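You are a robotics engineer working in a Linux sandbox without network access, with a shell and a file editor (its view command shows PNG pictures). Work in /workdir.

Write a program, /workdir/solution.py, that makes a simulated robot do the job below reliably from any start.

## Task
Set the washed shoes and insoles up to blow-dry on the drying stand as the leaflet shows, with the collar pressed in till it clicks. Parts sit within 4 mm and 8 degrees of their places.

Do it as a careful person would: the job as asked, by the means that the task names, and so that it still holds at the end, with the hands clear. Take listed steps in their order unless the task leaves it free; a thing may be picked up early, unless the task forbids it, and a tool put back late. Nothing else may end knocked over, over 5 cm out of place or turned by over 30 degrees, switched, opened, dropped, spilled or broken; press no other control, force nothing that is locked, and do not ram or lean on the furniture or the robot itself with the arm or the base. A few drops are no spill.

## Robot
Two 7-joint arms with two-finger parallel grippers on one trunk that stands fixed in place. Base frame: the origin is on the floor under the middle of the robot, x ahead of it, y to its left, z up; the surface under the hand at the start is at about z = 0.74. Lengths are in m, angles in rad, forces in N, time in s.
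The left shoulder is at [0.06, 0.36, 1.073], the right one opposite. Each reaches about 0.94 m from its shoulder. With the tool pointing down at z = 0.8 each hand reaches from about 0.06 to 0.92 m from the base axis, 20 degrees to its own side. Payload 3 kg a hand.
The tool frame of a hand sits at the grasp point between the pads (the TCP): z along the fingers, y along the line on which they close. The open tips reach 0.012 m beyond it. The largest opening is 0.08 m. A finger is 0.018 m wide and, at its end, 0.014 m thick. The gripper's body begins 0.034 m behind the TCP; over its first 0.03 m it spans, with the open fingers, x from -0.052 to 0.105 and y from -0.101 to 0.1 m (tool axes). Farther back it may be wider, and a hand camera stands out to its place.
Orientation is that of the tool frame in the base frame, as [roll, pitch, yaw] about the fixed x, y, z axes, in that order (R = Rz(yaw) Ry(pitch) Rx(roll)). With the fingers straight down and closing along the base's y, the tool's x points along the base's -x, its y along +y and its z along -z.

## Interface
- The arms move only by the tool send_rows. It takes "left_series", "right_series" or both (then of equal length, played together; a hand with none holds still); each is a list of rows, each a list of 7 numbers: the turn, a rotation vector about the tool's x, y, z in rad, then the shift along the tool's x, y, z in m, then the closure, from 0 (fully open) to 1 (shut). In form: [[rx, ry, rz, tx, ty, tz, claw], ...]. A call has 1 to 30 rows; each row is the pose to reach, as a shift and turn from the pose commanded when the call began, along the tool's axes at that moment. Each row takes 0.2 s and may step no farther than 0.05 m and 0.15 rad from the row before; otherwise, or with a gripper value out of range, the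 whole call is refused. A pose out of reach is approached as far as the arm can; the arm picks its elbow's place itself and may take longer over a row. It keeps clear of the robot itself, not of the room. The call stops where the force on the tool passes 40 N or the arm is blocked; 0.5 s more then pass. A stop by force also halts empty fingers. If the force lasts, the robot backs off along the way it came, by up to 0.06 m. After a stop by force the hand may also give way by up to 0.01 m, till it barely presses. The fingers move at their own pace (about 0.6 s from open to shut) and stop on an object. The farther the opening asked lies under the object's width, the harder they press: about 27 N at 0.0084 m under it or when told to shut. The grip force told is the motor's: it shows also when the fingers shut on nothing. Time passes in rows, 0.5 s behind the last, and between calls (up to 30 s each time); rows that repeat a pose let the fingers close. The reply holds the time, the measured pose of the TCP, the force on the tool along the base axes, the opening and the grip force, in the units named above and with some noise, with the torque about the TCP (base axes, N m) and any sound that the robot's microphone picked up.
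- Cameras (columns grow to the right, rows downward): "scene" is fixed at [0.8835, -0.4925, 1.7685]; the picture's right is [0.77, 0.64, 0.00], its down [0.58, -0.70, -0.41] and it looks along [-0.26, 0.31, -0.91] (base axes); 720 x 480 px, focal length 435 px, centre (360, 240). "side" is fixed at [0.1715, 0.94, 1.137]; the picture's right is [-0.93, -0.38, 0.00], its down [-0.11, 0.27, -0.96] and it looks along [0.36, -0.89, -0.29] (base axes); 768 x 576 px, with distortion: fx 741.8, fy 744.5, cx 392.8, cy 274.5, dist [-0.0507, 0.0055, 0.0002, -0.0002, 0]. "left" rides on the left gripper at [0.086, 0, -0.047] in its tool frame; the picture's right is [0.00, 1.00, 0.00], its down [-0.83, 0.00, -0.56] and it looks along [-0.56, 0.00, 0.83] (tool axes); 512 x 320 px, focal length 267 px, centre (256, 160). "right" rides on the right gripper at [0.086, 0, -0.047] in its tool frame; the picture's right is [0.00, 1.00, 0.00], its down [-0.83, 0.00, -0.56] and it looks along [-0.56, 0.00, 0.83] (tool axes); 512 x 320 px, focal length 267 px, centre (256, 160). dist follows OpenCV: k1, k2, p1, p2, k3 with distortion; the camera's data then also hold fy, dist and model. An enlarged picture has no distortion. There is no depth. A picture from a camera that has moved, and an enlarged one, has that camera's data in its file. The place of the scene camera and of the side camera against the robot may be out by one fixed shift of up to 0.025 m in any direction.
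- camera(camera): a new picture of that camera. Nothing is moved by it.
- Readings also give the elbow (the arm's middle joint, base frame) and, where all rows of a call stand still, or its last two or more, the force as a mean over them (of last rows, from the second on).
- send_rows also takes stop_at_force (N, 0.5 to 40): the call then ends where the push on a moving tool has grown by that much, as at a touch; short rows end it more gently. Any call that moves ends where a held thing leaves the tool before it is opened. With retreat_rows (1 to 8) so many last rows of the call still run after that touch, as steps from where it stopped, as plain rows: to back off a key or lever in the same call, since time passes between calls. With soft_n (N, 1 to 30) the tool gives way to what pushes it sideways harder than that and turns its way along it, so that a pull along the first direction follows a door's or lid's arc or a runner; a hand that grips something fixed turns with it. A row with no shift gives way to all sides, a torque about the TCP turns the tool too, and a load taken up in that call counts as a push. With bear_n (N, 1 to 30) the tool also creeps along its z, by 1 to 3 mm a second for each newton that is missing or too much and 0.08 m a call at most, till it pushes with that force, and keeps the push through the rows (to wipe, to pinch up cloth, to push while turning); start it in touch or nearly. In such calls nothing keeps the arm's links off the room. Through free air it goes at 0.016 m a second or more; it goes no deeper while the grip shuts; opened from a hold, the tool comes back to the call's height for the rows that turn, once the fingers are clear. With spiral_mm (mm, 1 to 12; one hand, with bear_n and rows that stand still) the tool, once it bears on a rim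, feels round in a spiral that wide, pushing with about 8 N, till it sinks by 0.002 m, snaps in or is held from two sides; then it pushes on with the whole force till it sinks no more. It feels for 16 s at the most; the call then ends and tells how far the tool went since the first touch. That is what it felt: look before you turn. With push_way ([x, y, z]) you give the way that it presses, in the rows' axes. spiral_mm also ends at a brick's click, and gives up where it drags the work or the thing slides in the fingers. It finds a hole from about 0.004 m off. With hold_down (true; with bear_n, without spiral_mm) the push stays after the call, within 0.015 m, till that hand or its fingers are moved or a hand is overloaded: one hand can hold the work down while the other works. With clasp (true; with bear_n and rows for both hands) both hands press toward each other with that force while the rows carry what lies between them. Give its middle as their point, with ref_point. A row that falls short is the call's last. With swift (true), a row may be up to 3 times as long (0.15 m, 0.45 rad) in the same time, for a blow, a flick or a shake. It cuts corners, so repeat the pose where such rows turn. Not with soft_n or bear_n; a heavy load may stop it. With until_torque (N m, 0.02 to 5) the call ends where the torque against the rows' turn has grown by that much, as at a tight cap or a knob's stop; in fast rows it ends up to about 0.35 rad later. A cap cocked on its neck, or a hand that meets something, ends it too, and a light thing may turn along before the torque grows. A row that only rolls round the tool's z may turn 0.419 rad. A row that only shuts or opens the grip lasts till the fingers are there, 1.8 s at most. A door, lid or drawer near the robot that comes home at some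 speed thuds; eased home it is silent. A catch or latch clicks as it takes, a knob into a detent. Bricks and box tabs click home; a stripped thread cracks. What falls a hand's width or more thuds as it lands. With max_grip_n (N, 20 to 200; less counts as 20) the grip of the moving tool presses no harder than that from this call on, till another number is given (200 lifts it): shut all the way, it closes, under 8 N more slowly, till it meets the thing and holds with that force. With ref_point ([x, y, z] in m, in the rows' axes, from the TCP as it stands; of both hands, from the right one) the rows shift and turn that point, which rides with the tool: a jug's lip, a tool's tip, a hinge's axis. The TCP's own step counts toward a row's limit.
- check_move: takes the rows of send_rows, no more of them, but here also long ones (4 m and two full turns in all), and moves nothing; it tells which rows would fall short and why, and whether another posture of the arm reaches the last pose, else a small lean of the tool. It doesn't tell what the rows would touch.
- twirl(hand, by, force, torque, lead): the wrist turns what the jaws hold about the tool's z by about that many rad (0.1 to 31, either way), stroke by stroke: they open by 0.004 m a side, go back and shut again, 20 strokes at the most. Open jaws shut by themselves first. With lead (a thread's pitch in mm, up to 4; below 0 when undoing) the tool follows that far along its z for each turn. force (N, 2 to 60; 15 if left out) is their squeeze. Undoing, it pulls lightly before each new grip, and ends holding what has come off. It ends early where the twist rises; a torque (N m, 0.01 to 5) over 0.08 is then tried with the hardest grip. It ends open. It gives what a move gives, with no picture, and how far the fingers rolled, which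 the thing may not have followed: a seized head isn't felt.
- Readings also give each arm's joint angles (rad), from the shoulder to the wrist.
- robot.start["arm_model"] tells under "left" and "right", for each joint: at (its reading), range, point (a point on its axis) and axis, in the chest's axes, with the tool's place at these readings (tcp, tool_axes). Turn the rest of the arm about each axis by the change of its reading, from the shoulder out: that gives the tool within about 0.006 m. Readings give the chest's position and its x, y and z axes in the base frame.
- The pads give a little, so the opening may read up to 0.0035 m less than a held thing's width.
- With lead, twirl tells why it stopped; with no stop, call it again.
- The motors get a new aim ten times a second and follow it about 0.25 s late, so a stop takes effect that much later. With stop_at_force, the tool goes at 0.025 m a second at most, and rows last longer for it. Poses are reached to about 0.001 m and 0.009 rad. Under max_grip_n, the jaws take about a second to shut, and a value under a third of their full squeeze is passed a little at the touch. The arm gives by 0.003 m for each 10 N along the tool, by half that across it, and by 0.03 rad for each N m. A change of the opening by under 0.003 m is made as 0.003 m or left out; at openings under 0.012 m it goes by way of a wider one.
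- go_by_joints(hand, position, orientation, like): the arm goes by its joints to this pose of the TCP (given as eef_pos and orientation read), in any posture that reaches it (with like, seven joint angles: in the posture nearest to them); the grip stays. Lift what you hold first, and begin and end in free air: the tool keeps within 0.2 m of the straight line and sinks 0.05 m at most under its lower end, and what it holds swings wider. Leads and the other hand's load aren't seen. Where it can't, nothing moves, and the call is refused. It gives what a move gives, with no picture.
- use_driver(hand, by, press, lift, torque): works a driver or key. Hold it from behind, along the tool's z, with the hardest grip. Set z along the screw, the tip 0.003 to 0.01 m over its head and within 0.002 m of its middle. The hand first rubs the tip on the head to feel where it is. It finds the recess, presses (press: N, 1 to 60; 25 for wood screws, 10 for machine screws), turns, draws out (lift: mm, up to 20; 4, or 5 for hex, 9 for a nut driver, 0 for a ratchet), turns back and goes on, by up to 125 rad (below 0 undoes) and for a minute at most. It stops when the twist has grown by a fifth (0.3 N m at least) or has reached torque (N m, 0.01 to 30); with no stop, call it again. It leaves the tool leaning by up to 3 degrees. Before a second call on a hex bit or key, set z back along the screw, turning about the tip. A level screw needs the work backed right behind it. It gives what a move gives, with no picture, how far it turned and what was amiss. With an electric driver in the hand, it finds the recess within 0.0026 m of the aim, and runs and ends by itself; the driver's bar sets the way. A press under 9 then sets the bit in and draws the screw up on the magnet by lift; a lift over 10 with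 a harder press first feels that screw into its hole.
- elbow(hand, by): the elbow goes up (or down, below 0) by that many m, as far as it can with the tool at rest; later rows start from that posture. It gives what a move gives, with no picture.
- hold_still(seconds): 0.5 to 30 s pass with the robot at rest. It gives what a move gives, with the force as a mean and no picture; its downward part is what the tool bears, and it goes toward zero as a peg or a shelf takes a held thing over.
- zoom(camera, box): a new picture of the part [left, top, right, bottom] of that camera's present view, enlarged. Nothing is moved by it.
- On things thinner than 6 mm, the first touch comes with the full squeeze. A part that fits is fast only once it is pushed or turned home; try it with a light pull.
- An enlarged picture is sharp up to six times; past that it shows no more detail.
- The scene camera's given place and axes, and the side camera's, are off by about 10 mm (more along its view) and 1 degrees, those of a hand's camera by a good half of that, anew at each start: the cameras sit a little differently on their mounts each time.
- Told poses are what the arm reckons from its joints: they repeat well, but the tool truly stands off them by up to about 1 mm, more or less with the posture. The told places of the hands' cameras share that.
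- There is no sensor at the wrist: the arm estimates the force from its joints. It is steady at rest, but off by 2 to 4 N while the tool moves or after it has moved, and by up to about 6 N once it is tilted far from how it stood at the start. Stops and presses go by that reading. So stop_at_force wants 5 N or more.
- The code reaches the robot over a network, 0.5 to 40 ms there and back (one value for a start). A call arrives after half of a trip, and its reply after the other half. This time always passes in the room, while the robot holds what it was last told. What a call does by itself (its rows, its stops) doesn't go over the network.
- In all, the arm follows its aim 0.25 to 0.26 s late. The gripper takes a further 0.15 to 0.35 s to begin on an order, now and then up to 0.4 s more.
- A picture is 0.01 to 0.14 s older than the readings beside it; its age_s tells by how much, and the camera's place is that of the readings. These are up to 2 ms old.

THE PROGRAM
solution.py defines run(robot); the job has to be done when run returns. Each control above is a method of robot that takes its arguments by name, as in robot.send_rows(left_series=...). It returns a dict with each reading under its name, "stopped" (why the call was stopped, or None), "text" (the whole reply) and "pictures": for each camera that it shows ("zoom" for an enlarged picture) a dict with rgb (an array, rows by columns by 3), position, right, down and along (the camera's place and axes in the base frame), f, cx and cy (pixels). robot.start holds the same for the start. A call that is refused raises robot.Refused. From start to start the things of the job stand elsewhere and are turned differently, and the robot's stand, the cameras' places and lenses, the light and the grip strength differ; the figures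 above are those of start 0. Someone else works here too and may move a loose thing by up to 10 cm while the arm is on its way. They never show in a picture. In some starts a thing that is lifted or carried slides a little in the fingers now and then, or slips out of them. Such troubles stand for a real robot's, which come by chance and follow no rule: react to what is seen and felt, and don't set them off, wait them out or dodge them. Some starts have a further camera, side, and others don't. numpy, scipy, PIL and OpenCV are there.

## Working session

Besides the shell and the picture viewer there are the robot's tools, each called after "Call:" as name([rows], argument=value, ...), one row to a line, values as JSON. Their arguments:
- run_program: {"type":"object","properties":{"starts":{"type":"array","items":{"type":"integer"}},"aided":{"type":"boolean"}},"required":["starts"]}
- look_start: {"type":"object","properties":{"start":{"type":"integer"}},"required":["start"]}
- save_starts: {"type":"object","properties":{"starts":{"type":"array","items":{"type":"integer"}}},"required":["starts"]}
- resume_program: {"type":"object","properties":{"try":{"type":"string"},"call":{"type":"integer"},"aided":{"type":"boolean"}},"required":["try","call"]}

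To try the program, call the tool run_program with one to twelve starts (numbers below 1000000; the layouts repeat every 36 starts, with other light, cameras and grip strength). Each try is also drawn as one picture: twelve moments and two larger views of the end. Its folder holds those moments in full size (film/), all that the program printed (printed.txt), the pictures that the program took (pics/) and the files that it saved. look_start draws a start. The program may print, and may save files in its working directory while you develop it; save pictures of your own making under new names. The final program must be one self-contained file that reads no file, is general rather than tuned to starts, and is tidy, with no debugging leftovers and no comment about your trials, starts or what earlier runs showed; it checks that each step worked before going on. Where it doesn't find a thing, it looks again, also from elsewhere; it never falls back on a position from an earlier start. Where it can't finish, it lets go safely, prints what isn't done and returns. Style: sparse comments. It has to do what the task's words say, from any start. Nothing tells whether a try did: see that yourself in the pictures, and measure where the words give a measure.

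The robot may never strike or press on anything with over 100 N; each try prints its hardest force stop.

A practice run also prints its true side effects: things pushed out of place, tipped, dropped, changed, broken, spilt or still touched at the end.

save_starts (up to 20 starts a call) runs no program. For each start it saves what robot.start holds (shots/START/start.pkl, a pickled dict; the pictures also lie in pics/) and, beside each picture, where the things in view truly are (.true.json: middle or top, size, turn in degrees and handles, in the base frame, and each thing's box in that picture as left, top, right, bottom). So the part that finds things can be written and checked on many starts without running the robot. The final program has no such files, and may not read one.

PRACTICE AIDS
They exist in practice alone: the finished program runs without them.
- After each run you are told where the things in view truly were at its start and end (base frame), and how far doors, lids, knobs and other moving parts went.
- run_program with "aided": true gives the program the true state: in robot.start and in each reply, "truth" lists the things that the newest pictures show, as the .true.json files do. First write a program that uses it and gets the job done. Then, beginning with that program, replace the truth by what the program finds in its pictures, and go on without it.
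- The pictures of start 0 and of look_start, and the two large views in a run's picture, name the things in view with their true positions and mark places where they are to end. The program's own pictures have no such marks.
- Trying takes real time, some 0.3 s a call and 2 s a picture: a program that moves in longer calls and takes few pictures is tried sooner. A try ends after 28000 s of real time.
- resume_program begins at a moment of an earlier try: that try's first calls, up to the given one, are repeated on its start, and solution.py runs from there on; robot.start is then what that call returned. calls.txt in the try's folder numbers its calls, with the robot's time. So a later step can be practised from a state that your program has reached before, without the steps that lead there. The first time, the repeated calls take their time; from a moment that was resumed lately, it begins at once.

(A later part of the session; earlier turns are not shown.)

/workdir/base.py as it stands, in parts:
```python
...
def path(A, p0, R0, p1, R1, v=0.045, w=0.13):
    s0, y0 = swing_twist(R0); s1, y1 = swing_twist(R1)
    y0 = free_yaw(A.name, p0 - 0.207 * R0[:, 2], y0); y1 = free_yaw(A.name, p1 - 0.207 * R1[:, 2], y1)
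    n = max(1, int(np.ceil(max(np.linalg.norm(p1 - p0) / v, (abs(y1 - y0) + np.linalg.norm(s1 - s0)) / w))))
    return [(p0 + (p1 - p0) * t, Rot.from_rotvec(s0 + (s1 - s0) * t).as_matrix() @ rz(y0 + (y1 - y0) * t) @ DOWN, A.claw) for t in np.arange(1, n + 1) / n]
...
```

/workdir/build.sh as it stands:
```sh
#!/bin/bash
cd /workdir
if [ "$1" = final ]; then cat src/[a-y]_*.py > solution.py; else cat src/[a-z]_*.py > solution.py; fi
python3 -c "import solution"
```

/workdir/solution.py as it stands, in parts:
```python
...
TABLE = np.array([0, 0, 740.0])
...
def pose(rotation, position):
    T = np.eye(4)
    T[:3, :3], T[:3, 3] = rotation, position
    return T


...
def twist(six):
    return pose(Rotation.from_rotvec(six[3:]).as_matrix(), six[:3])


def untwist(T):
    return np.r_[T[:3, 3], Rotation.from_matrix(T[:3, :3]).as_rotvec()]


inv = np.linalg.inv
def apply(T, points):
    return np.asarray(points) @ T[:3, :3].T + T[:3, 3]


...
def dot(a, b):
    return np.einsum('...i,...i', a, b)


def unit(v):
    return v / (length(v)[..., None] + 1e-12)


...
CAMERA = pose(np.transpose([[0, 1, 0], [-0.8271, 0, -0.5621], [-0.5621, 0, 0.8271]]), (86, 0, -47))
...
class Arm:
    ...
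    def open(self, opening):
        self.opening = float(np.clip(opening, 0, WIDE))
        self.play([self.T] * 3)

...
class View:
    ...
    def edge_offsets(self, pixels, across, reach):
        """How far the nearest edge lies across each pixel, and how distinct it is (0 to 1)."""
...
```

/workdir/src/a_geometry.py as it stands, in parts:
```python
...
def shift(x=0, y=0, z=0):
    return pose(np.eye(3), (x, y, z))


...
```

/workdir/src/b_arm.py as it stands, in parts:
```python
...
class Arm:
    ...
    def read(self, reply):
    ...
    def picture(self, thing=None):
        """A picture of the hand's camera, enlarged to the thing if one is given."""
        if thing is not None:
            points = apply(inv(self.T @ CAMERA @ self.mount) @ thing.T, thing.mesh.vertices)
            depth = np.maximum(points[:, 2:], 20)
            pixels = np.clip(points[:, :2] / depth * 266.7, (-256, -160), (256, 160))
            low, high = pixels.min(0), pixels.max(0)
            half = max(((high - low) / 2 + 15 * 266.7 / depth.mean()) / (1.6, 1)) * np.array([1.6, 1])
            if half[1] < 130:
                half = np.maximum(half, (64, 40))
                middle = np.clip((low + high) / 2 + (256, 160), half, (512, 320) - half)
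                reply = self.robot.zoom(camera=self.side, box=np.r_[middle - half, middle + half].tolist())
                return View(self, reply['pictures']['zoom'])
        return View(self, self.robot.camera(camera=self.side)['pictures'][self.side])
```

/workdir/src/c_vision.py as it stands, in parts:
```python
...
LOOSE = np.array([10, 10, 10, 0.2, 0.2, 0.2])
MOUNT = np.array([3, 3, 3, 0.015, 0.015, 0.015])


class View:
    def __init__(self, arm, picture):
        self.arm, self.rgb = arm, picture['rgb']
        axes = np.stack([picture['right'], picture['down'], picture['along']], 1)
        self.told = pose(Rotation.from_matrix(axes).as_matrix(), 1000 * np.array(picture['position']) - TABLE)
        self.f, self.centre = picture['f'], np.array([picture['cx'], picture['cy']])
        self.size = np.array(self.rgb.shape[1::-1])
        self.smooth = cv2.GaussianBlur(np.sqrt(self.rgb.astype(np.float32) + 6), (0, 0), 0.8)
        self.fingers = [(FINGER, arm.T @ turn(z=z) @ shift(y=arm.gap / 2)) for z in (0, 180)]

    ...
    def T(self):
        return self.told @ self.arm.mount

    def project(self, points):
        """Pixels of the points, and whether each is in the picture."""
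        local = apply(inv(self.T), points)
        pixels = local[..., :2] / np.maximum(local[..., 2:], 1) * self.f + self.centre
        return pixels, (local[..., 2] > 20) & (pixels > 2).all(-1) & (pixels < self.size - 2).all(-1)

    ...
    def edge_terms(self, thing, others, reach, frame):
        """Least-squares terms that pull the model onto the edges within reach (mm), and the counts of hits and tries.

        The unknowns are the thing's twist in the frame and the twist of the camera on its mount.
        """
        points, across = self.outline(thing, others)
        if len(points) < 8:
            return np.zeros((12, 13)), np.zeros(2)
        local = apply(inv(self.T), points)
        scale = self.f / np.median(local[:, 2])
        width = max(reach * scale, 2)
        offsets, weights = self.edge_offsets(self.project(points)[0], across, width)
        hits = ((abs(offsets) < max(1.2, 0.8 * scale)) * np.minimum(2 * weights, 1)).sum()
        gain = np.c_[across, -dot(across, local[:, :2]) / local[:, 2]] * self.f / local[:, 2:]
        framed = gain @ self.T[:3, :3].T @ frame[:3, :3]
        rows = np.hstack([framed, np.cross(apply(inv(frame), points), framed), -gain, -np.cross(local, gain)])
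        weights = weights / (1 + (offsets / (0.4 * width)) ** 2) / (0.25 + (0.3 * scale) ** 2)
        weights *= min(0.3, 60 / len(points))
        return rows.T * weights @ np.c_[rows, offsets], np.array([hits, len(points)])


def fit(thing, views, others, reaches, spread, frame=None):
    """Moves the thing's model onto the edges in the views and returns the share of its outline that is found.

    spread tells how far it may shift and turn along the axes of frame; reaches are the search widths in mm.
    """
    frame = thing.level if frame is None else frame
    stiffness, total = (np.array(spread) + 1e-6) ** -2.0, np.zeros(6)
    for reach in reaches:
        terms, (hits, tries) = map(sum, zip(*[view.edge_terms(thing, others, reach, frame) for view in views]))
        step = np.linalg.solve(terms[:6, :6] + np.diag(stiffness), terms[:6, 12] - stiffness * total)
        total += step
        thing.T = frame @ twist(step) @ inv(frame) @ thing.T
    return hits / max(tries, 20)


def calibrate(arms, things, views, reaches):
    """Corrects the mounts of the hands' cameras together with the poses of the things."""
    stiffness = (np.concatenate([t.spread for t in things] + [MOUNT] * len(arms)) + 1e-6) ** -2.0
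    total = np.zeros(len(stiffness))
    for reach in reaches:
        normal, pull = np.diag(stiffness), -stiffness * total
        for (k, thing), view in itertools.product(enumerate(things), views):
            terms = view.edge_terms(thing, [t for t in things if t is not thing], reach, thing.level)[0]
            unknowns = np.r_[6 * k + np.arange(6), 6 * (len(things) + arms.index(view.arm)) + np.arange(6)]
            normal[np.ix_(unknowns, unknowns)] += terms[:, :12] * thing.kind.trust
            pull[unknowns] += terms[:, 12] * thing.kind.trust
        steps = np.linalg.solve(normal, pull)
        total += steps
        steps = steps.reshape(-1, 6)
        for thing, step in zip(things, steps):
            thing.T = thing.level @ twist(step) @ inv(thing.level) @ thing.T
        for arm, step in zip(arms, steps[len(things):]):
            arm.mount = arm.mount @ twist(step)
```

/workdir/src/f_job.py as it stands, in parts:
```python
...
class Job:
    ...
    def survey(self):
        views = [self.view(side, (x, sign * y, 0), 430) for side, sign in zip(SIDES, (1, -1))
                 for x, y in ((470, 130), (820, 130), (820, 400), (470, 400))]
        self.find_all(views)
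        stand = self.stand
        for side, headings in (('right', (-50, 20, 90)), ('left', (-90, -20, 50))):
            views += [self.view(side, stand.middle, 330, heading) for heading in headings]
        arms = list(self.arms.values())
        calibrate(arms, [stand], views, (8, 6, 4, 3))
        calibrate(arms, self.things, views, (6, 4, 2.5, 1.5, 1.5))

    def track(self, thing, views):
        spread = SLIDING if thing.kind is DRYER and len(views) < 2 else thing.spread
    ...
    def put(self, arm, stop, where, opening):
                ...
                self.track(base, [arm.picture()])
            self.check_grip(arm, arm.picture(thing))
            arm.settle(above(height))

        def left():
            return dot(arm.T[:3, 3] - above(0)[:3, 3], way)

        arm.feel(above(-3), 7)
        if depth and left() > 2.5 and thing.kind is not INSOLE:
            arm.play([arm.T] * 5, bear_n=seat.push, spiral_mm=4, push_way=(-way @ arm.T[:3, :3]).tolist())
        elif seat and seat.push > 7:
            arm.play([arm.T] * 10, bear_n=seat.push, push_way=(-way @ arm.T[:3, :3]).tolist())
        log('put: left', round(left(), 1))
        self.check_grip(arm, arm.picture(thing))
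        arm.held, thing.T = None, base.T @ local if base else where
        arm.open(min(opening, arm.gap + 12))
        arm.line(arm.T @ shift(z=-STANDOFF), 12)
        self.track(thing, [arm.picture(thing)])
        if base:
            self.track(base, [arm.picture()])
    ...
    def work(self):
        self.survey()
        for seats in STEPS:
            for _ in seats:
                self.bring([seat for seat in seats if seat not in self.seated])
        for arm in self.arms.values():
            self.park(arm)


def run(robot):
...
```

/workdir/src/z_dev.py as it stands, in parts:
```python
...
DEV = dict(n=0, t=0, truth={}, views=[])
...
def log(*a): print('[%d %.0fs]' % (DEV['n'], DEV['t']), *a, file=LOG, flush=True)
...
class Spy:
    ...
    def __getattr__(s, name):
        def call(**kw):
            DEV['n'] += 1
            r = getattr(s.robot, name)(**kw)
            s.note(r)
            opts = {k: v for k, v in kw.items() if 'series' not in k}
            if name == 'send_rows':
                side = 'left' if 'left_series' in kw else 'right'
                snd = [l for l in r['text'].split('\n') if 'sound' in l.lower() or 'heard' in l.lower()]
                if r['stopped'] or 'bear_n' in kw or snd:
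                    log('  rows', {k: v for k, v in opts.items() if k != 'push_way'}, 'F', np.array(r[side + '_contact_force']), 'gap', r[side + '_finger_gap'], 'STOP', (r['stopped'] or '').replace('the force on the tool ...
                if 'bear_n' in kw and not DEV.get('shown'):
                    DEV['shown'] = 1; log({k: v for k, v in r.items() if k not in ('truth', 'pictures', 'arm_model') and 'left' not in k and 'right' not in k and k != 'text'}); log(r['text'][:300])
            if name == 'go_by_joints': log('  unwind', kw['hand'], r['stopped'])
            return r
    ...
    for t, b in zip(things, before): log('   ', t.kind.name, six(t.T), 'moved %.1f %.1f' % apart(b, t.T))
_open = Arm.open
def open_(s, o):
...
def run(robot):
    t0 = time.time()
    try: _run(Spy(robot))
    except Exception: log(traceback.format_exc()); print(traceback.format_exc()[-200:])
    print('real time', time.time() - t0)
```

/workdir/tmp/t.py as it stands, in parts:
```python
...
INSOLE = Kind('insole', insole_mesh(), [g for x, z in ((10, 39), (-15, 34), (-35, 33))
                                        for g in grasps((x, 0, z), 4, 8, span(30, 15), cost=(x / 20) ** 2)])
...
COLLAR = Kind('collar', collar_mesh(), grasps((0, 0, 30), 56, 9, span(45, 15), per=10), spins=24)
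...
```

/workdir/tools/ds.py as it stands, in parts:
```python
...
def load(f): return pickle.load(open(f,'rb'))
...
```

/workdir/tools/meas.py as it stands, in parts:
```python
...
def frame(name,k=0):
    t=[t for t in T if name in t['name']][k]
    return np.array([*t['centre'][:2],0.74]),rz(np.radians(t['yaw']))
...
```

```bash
cd /workdir; ./build.sh; python3 - <<'E' 2>/dev/null
import pickle,numpy as np,cv2
from solution import *
D=pickle.load(open('runs/013_start1/fing.pkl','rb'))
for side,T,gap,p in D:
    axes=np.stack([p['right'],p['down'],p['along']],1)
    told=pose(Rotation.from_matrix(axes).as_matrix(),1000*np.array(p['position'])-TABLE)
    e=untwist(inv(T@CAMERA)@told)
    print(side,round(gap,1),e[:3],np.degrees(e[3:]),p['rgb'].shape,round(p['f'],1),p['cx'],p['cy'],p['position'],p['along'])
cv2.imwrite('tmp/a.png',np.vstack([np.hstack([cv2.convertScaleAbs(D[k][3]['rgb'][...,::-1],alpha=1.4) for k in ks]) for ks in ((1,5),(14,18))]))
E
```

```text
left 80.0 [ 0.49 -0.28  0.41] [-0.02  0.   -0.11] (320, 512, 3) 266.7 256.0 160.0 [0.51 0.1  1.13] [ 0.56  0.   -0.83]
left 80.0 [ 0.49 -0.28  0.41] [-0.02  0.   -0.11] (320, 512, 3) 426.7 256.0 64.0 [0.51 0.1  1.13] [ 0.56  0.   -0.83]
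left 56.0 [ 0.49 -0.28  0.41] [-0.02  0.   -0.11] (320, 512, 3) 266.7 256.0 160.0 [0.51 0.1  1.13] [ 0.56  0.   -0.83]
left 56.0 [ 0.49 -0.28  0.41] [-0.02  0.   -0.11] (320, 512, 3) 426.7 256.0 64.0 [0.51 0.1  1.13] [ 0.56  0.   -0.83]
left 30.0 [ 0.49 -0.2   0.47] [-0.02  0.   -0.11] (320, 512, 3) 266.7 256.0 160.0 [0.51 0.1  1.13] [ 0.56  0.   -0.83]
left 30.0 [ 0.49 -0.2   0.47] [-0.02  0.   -0.11] (320, 512, 3) 426.7 256.0 64.0 [0.51 0.1  1.13] [ 0.56  0.   -0.83]
left 8.0 [ 0.49 -0.28  0.41] [-0.02  0.   -0.11] (320, 512, 3) 266.7 256.0 160.0 [0.51 0.1  1.13] [ 0.56  0.   -0.83]
left 8.0 [ 0.49 -0.28  0.41] [-0.02  0.   -0.11] (320, 512, 3) 426.7 256.0 64.0 [0.51 0.1  1.13] [ 0.56  0.   -0.83]
left 80.0 [ 0.49 -0.28  0.41] [-0.02  0.   -0.11] (320, 512, 3) 266.7 256.0 160.0 [0.51 0.1  1.13] [ 0.56  0.   -0.83]
left 80.0 [ 0.49 -0.28  0.41] [-0.02  0.   -0.11] (320, 512, 3) 426.7 256.0 64.0 [0.51 0.1  1.13] [ 0.56  0.   -0.83]
left 80.0 [ 0.17 -0.79  0.59] [-0.06 -0.02 -0.03] (320, 512, 3) 266.7 256.0 160.0 [0.61 0.18 1.1 ] [ 0.28 -0.49 -0.83]
left 80.0 [ 0.31 -0.26  0.53] [-0.09 -0.02 -0.09] (320, 512, 3) 266.7 256.0 160.0 [0.48 0.1  1.21] [ 0.16 -0.   -0.99]
left 80.0 [0.34 0.01 0.58] [-0.09 -0.01 -0.08] (320, 512, 3) 266.7 256.0 160.0 [0.55 0.03 1.15] [ 0.52  0.41 -0.75]
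right 80.0 [-0.07  1.17 -0.66] [0.   0.03 0.03] (320, 512, 3) 266.7 256.0 160.0 [ 0.41 -0.33  1.13] [ 0.56  0.   -0.83]
right 80.0 [-0.07  1.17 -0.66] [0.   0.03 0.03] (320, 512, 3) 426.7 256.0 64.0 [ 0.41 -0.33  1.13] [ 0.56  0.   -0.83]
right 56.0 [-0.07  1.17 -0.66] [0.   0.03 0.03] (320, 512, 3) 266.7 256.0 160.0 [ 0.41 -0.33  1.13] [ 0.56  0.   -0.83]
right 56.0 [-0.07  1.17 -0.66] [0.   0.03 0.03] (320, 512, 3) 426.7 256.0 64.0 [ 0.41 -0.33  1.13] [ 0.56  0.   -0.83]
right 30.0 [-0.07  1.17 -0.66] [0.   0.03 0.03] (320, 512, 3) 266.7 256.0 160.0 [ 0.41 -0.33  1.13] [ 0.56  0.   -0.83]
right 30.0 [-0.07  1.17 -0.66] [0.   0.03 0.03] (320, 512, 3) 426.7 256.0 64.0 [ 0.41 -0.33  1.13] [ 0.56  0.   -0.83]
right 8.0 [-0.07  1.17 -0.66] [0.   0.03 0.03] (320, 512, 3) 266.7 256.0 160.0 [ 0.41 -0.33  1.13] [ 0.56  0.   -0.83]
right 8.0 [-0.07  1.17 -0.66] [0.   0.03 0.03] (320, 512, 3) 426.7 256.0 64.0 [ 0.41 -0.33  1.13] [ 0.56  0.   -0.83]
right 80.0 [-0.07  1.17 -0.66] [0.   0.03 0.03] (320, 512, 3) 266.7 256.0 160.0 [ 0.41 -0.33  1.13] [ 0.56  0.   -0.83]
right 80.0 [-0.07  1.17 -0.66] [0.   0.03 0.03] (320, 512, 3) 426.7 256.0 64.0 [ 0.41 -0.33  1.13] [ 0.56  0.   -0.83]
right 80.0 [ 0.41  0.66 -0.67] [-0.07  0.05  0.01] (320, 512, 3) 266.7 256.0 160.0 [ 0.51 -0.26  1.11] [ 0.29 -0.49 -0.82]
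right 80.0 [-0.18  0.75 -0.94] [-0.04  0.05 -0.02] (320, 512, 3) 266.7 256.0 160.0 [ 0.38 -0.33  1.21] [ 0.16 -0.   -0.99]
right 80.0 [-0.62  0.33 -0.51] [-0.11 -0.06 -0.02] (320, 512, 3) 266.7 256.0 160.0 [ 0.45 -0.41  1.15] [ 0.52  0.41 -0.75]
```

View /workdir/tmp/a.png

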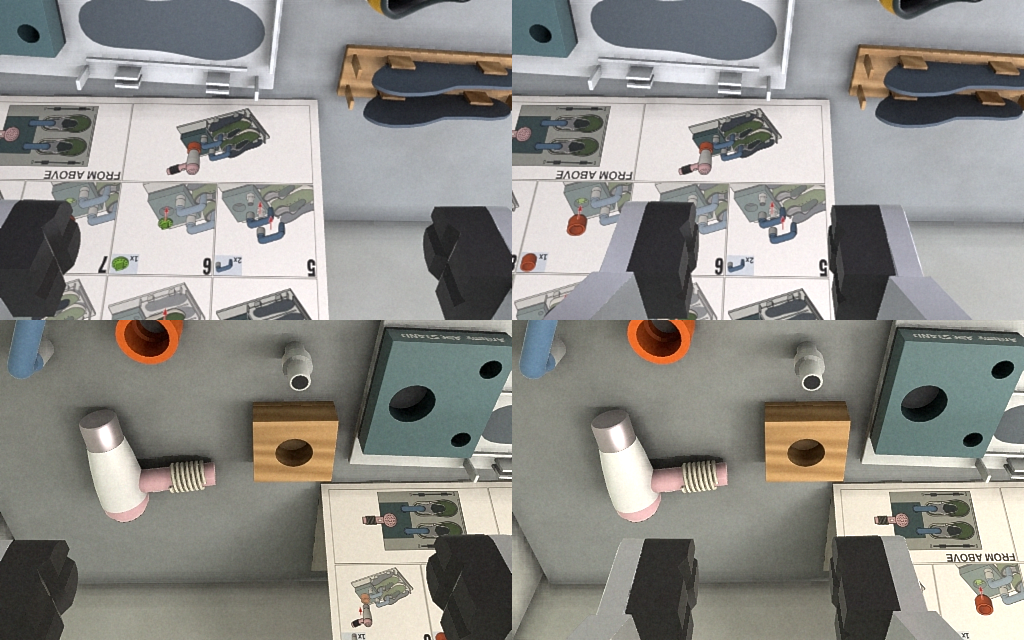

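```bash
cd /workdir; cat > tmp/ff.py <<'E'
import sys; sys.path.insert(0,'/workdir')
import pickle,numpy as np,cv2
from solution import *
from scipy.optimize import least_squares
D=[d for d in pickle.load(open('runs/013_start1/fing.pkl','rb'))]
M0={'left':np.r_[1.39,2.6,-1.43,np.radians([0.05,-0.396,-0.73])],'right':np.r_[1.56,0.3,0.7,np.radians([0.08,-0.15,0.76])]}
class A: pass
V=[]
for side,T,gap,p in D:
    a=A(); a.T=T; a.gap=gap; a.side=side; V.append((View(a,p),side,gap))
def segs(x,gap):
    P=x[:9].reshape(3,3); out=[]
    for s in(1,-1):
        Q=(P+(0,gap/2,0))*(1,s,1)
        out+=[(Q[0],Q[1]),(Q[1],Q[2]),(Q[0]-(0,s*1,0),Q[0]-(0,s*7,0))]
    return out
t=np.linspace(.15,.85,8)[:,None]
def proj(x,v,side,gap):
    m=M0[side].copy(); m[:3]+=x[9:12] if side=='left' else x[12:15]
    C=inv(CAMERA@twist(m)); P=np.array([a+(b-a)*t for a,b in segs(x,gap)]); L=apply(C,P)
    u=L[...,:2]/L[...,2:]*v.f+v.centre; n=unit((u[:,-1]-u[:,0])[:,::-1]*(1,-1))
    return u.reshape(-1,2),np.repeat(n,8,0)
x0=np.r_[9,9,12, 9,9.5,-7, 10.5,4,-12, np.zeros(6)]; x=x0.copy()
for reach in (6,4,3,2,2,2):
    obs=[]
    for v,side,gap in V:
        u,n=proj(x,v,side,gap); ok=(u>3).all(1)&(u<v.size-3).all(1)
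        o,w=v.edge_offsets(u,n,reach*v.f/267); obs.append((u+n*o[:,None],n,w*ok))
    def res(x):
        return np.r_[np.concatenate([dot(proj(x,*vv)[0]-u,n)*w for vv,(u,n,w) in zip(V,obs)]),x[9:]*1.0,(x[:9]-x0[:9])*0.05]
    x=least_squares(res,x,loss='soft_l1',f_scale=0.4).x
    r=res(x)[:-15]; print(x.round(2),np.median(abs(r[r!=0])).round(3))
ims=[]
for k in (0,3,5,13,16,18):
    v,side,gap=V[k]; im=cv2.resize(cv2.convertScaleAbs(v.rgb[200:,:,::-1],alpha=1.5),None,fx=3,fy=3,interpolation=cv2.INTER_CUBIC)
    for u in proj(x,*V[k])[0]: cv2.circle(im,tuple(int(a) for a in ((u-(0,200))*3-.5)*16),24,(0,0,255),-1,cv2.LINE_AA,4)
    ims.append(im)
cv2.imwrite('tmp/a.png',np.vstack([ims[i] for i in (0,2,3,4)]))
E
python3 tmp/ff.py
```

```text
[  9.34   9.43  11.84  10.28   9.28  -5.93   2.7   -1.17 -15.77  -0.1    0.11   0.19   0.15  -0.12  -0.19] 0.333
[  9.2    9.48  12.08  10.31   9.3   -5.89 -11.35   2.08 -13.04  -0.11   0.1    0.15   0.15  -0.12  -0.16] 0.309
[ 9.14  9.54 12.12 10.37  9.25 -5.87  9.96 13.37 -2.2  -0.11  0.07  0.16  0.15 -0.06 -0.18] 0.265
[  9.37   9.45  11.93  10.02   9.39  -5.02  11.38   3.47 -11.38  -0.11   0.06   0.17   0.16  -0.05  -0.17] 0.23
[  9.22   9.5   12.04  10.23   9.31  -5.85  20.37 -44.08 -62.45  -0.11   0.05   0.22   0.15  -0.04  -0.18] 0.21
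[  9.4    9.44  11.85  10.06   9.39  -6.35  13.38   4.07 -11.58  -0.11   0.07   0.14   0.15  -0.06  -0.14] 0.222
```

View /workdir/tmp/a.png

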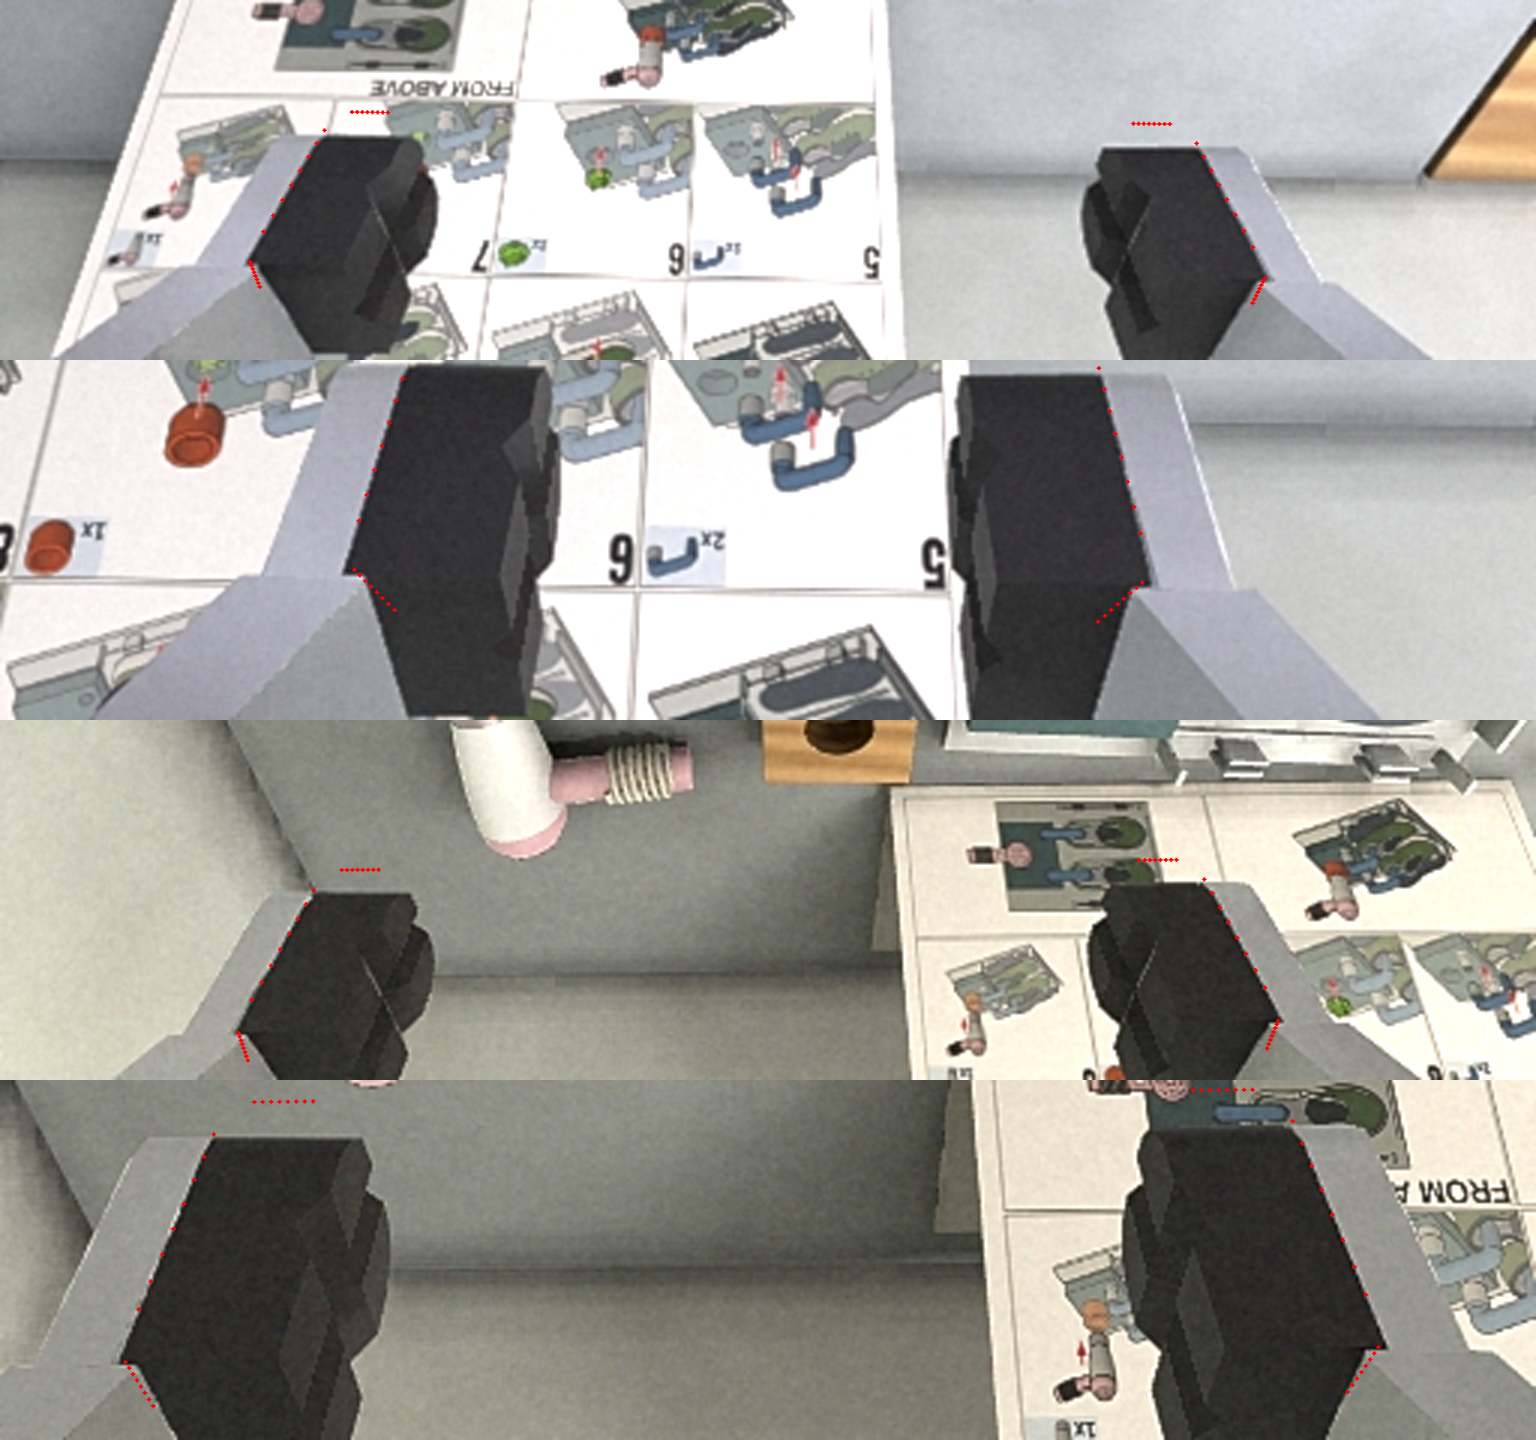

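```bash
cd /workdir; python3 - <<'E'
s=open('tmp/ff.py').read()
s=s.replace("P=x[:9].reshape(3,3)","P=np.r_[x[:9],x[15:18]].reshape(4,3)").replace("(Q[1],Q[2])","(Q[2],Q[3])")
s=s.replace("x0=np.r_[9,9,12, 9,9.5,-7, 10.5,4,-12, np.zeros(6)]","x0=np.r_[9.4,9.45,7.8, 10,9.4,-6.3, 10.3,8.2,-6.8, np.zeros(6), 10.5,4.6,-13]")
s=s.replace("x[9:]*1.0,(x[:9]-x0[:9])*0.05]","x[9:15]*1.0,(x[:9]-x0[:9])*0.3,(x[15:]-x0[15:])*0.3]").replace("[:-15]","[:-18]").replace("(6,4,3,2,2,2)","(4,3,2,2,2,2)")
open('tmp/ff.py','w').write(s)
E
python3 tmp/ff.py
```

```text
[  9.68   9.42   8.47  10.01   9.37  -6.61  11.08   8.38  -6.63  -0.11   0.     0.19   0.15   0.    -0.28  -0.04   4.73 -12.92] 0.159
[ 9.77  9.39  8.37  9.93  9.4  -6.27 11.1   7.61 -7.96 -0.11  0.01  0.15  0.16  0.02 -0.27  8.16 14.04  3.15] 0.134
[  9.75   9.38   8.37   9.84   9.42  -6.31   9.42   9.19  -7.86  -0.11   0.04   0.22   0.16   0.05  -0.26  15.32   1.34 -11.04] 0.129
[ 9.74  9.38  8.37  9.86  9.42 -6.3  10.34  8.67 -7.82 -0.11  0.05  0.21  0.15  0.05 -0.27 10.95  4.34 -9.64] 0.147
[ 9.82  9.41  8.33 10.05  9.4  -6.24  7.69  7.95 -6.4  -0.11 -0.02  0.01  0.15 -0.02 -0.37  5.99  2.97 -9.42] 0.18
[ 9.9   9.38  8.25 10.01  9.41 -6.3   6.97  8.28 -6.16 -0.11 -0.01  0.04  0.15 -0.01 -0.46  8.94  4.17 -9.24] 0.134
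```

View /workdir/tmp/a.png

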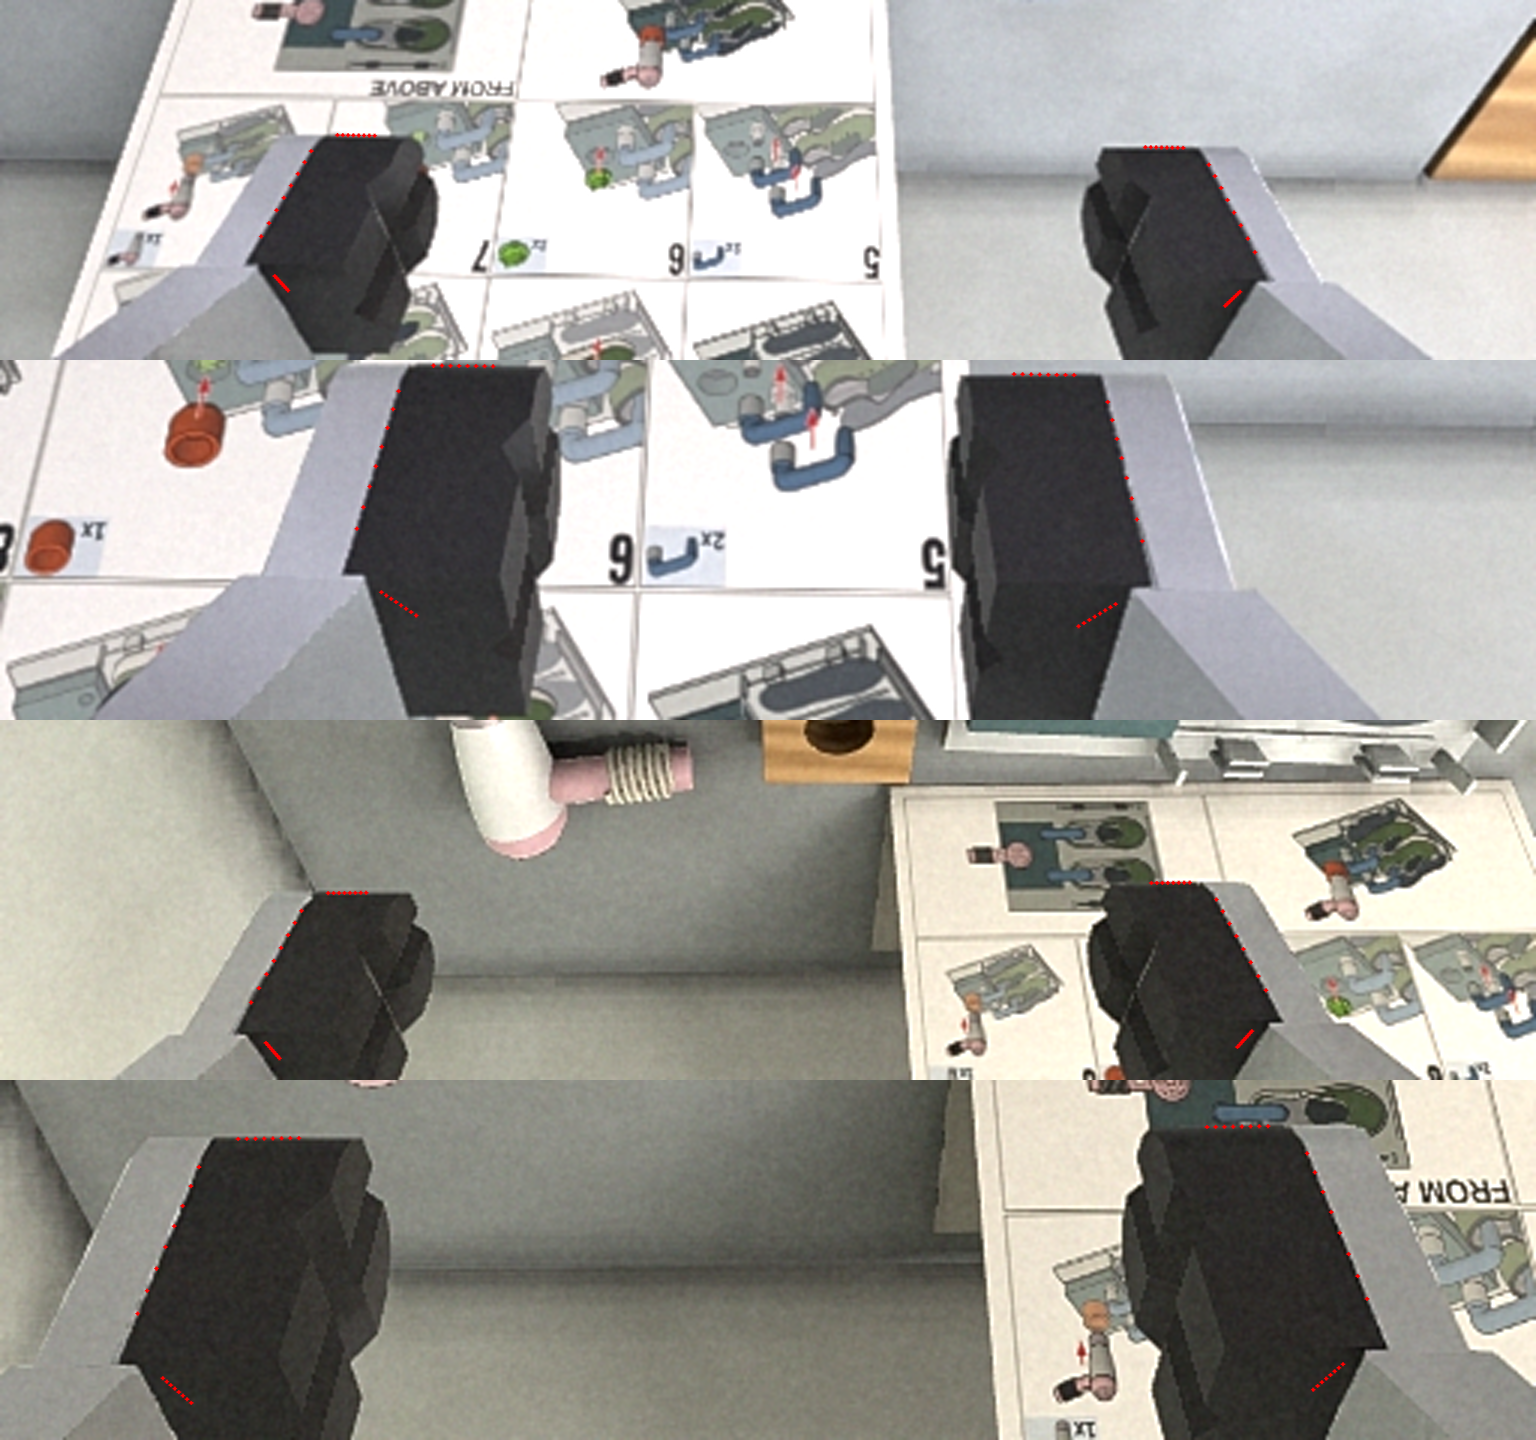

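```bash
cd /workdir; python3 - <<'E'
p='src/c_vision.py'; s=open(p).read()
s=s.replace('''        axes = np.stack([picture['right'], picture['down'], picture['along']], 1)
        self.told = pose(Rotation.from_matrix(axes).as_matrix(), 1000 * np.array(picture['position']) - TABLE)
''','''        self.tool = arm.T
''')
s=s.replace("return self.told @ self.arm.mount","return self.tool @ self.arm.mount @ CAMERA")
s=s.replace('''        The unknowns are the thing's twist in the frame and the twist of the camera on its mount.
''','''        The unknowns are the thing's twist in the frame and the turn of the camera about the fingers.
''')
s=s.replace("np.zeros((12, 13)), np.zeros(2)","np.zeros((9, 10)), np.zeros(2)")
s=s.replace('''        framed = gain @ self.T[:3, :3].T @ frame[:3, :3]
        rows = np.hstack([framed, np.cross(apply(inv(frame), points), framed), -gain, -np.cross(local, gain)])
''','''        gain = gain @ self.T[:3, :3].T
        rows = np.hstack([gain @ frame[:3, :3], np.cross(points - frame[:3, 3], gain) @ frame[:3, :3],
                          np.cross(gain, points - self.tool[:3, 3]) @ self.tool[:3, :3]])
''')
s=s.replace("terms[:6, 12]","terms[:6, 9]").replace("terms[:, :12]","terms[:, :9]").replace("terms[:, 12]","terms[:, 9]")
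s=s.replace("MOUNT = np.array([3, 3, 3, 0.015, 0.015, 0.015])\n","")
s=s.replace("[MOUNT] * len(arms)","[[0.015] * 3] * len(arms)")
s=s.replace("6 * (len(things) + arms.index(view.arm)) + np.arange(6)]","6 * len(things) + 3 * arms.index(view.arm) + np.arange(3)]")
s=s.replace('''        steps = steps.reshape(-1, 6)
        for thing, step in zip(things, steps):
''','''        for thing, step in zip(things, steps[:6 * len(things)].reshape(-1, 6)):
''')
s=s.replace('''zip(arms, steps[len(things):]):
            arm.mount = arm.mount @ twist(step)
''','''zip(arms, steps[6 * len(things):].reshape(-1, 3)):
            arm.mount = twist(np.r_[0, 0, 0, step]) @ arm.mount
''')
s=s.replace('''def calibrate(arms, things, views, reaches):
    """Corrects the mounts of the hands' cameras together with the poses of the things."""''','''def locate_fingers(arm, views):
    """Shifts the camera on its mount until the dark pads of the open hand lie where the views show them."""
    view = next(view for view in views if view.arm is arm)
    light = np.mean([view.smooth.sum(2) for view in views if view.arm is arm], 0)
    rim = np.vstack([np.linspace((9.85, 49.4, 6.5), (9.95, 49.4, -4.5), 8), np.linspace((9.85, 43, 8.3), (9.85, 48, 8.3), 8)])
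    outward = np.repeat([(0, 1, 0), (0, 0, 1.4)], 8, 0)
    rim, outward = (np.vstack([half, half * (1, -1, 1)]) for half in (rim, outward))
    for step in (1.2, 0.4, 0.1):
        shifts = np.array(list(itertools.product(np.arange(-8, 9) * step, repeat=3)))
        contrast = 0
        for side in (1, -1):
            points = apply(view.tool, rim + side * max(step, 0.35) * outward - shifts[:, None])
            pixels = view.project(points)[0].astype(np.float32) - 0.5
            contrast += side * cv2.remap(light, pixels, None, cv2.INTER_LINEAR).sum(1)
        arm.mount = shift(*shifts[contrast.argmax()]) @ arm.mount


def calibrate(arms, things, views, reaches):
    """Corrects the turn of the hands' cameras about the fingers together with the poses of the things."""''')
open(p,'w').write(s)
p='src/b_arm.py'; s=open(p).read()
s=s.replace("inv(self.T @ CAMERA @ self.mount)","inv(self.T @ self.mount @ CAMERA)")
open(p,'w').write(s)
p='src/f_job.py'; s=open(p).read()
s=s.replace('''        self.find_all(views)
''','''        for arm in self.arms.values():
            locate_fingers(arm, views)
        self.find_all(views)
''')
s=s.replace('''        calibrate(arms, [stand], views, (8, 6, 4, 3))
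''','''        calibrate(arms, [stand], views, (8, 6, 4, 3))
        for arm in arms:
            locate_fingers(arm, views)
''')
open(p,'w').write(s)

p='src/z_dev.py'; s=open(p).read()
s=s.replace("_open = Arm.open","""_pic = Arm.picture
def picture(s, thing=None):
    v = _pic(s, thing); job = DEV['job']
    DEV['views'].append(dict(n=DEV['n'], side=s.side, T=s.T, gap=s.gap, mount=s.mount, f=v.f, cx=v.centre[0], cy=v.centre[1],
                             png=cv2.imencode('.png', v.rgb)[1].tobytes(), truth=DEV.get('now'),
                             things=[(t.kind.name, t.T.copy(), t is s.held) for t in job.things]))
    return v
Arm.picture = picture
_init = Job.__init__
def init(s, robot):
    _init(s, robot); DEV['job'] = s
Job.__init__ = init
_open = Arm.open""",1)
s=s.replace("    print('real time'","    pickle.dump(DEV['views'], open('views.pkl', 'wb'))\n    print('real time'")
s=s.replace("if 'bear_n' in kw and not DEV.get('shown'):","if False:")
s=s.replace("if r['stopped'] or 'bear_n' in kw or snd:","if 'spiral_mm' in kw: log('  SPIRAL', [l for l in r['text'].split('\\n') if not l.startswith(('left', 'right', 'time', 'chest', 'truth'))][:4])\n                if r['stopped'] or 'bear_n' in kw or snd:")
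open(p,'w').write(s)

p='src/f_job.py'; s=open(p).read()
s=s.replace("if depth and left() > 2.5 and thing.kind is not INSOLE:","if depth and left() > (5.5 if thing.kind is COLLAR else 2.5) and thing.kind is not INSOLE:")
s=s.replace("        elif seat and seat.push > 7:\n","        log('touch: left', round(left(), 1))\n        if seat and seat.push > 7:\n")
open(p,'w').write(s)
E
./build.sh
```

```text
(no output)
```

Call:
run_program(starts=[8], aided=true)

```text
start 8: the program ran to its end; ended at 468 s after 358 calls; force stops 0; side effects: none; picture: runs/014_start8/film.png
truly, at the start (base frame, m): drying stand middle [0.554, 0.13, 0.761], turned -179.0 degrees; washed green shoe middle [0.357, 0.423, 0.774], turned 146.0 degrees; washed insole middle [0.73, 0.396, 0.782], turned -86.0 degrees; pipe joiner middle [0.509, -0.111, 0.771], turned 98.0 degrees; air spout middle [0.451, -0.227, 0.768], turned -11.0 degrees; washed green shoe middle [0.642, 0.391, 0.774], turned -92.0 degrees; washed insole middle [0.77, 0.399, 0.782], turned -86.0 degrees; pipe joiner middle [0.403, -0.12, 0.771], turned 88.0 degrees; air spout middle [0.588, -0.103, 0.768], turned -55.0 degrees; scent cartridge middle [0.56, -0.239, 0.751], turned -124.0 degrees; travel hair dryer middle [0.731, -0.196, 0.817], turned -102.0 degrees; dryer collar middle [0.673, -0.371, 0.76], turned -40.0 degrees; wooden dryer holder middle [0.74, -0.152, 0.758], turned -102.0 degrees; wooden insole holder middle [0.751, 0.397, 0.76], turned -86.0 degrees
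truly, at the end (base frame, m): drying stand middle [0.554, 0.13, 0.761], turned -179.0 degrees; washed green shoe middle [0.612, 0.175, 0.786], turned -179.0 degrees; washed insole middle [0.614, 0.236, 0.784], turned -179.0 degrees; pipe joiner middle [0.488, 0.085, 0.789], turned 149.0 degrees; air spout middle [0.526, 0.173, 0.822], turned -180.0 degrees; washed green shoe middle [0.616, 0.087, 0.786], turned -178.0 degrees; washed insole middle [0.618, 0.028, 0.784], turned -179.0 degrees; pipe joiner middle [0.486, 0.173, 0.789], turned 148.0 degrees; air spout middle [0.527, 0.087, 0.822], turned -177.0 degrees; scent cartridge middle [0.422, 0.127, 0.769], turned 1.0 degrees; travel hair dryer middle [0.378, 0.127, 0.855], turned -179.0 degrees; dryer collar middle [0.422, 0.127, 0.794], turned -74.0 degrees
real time 202.0587513446808
```

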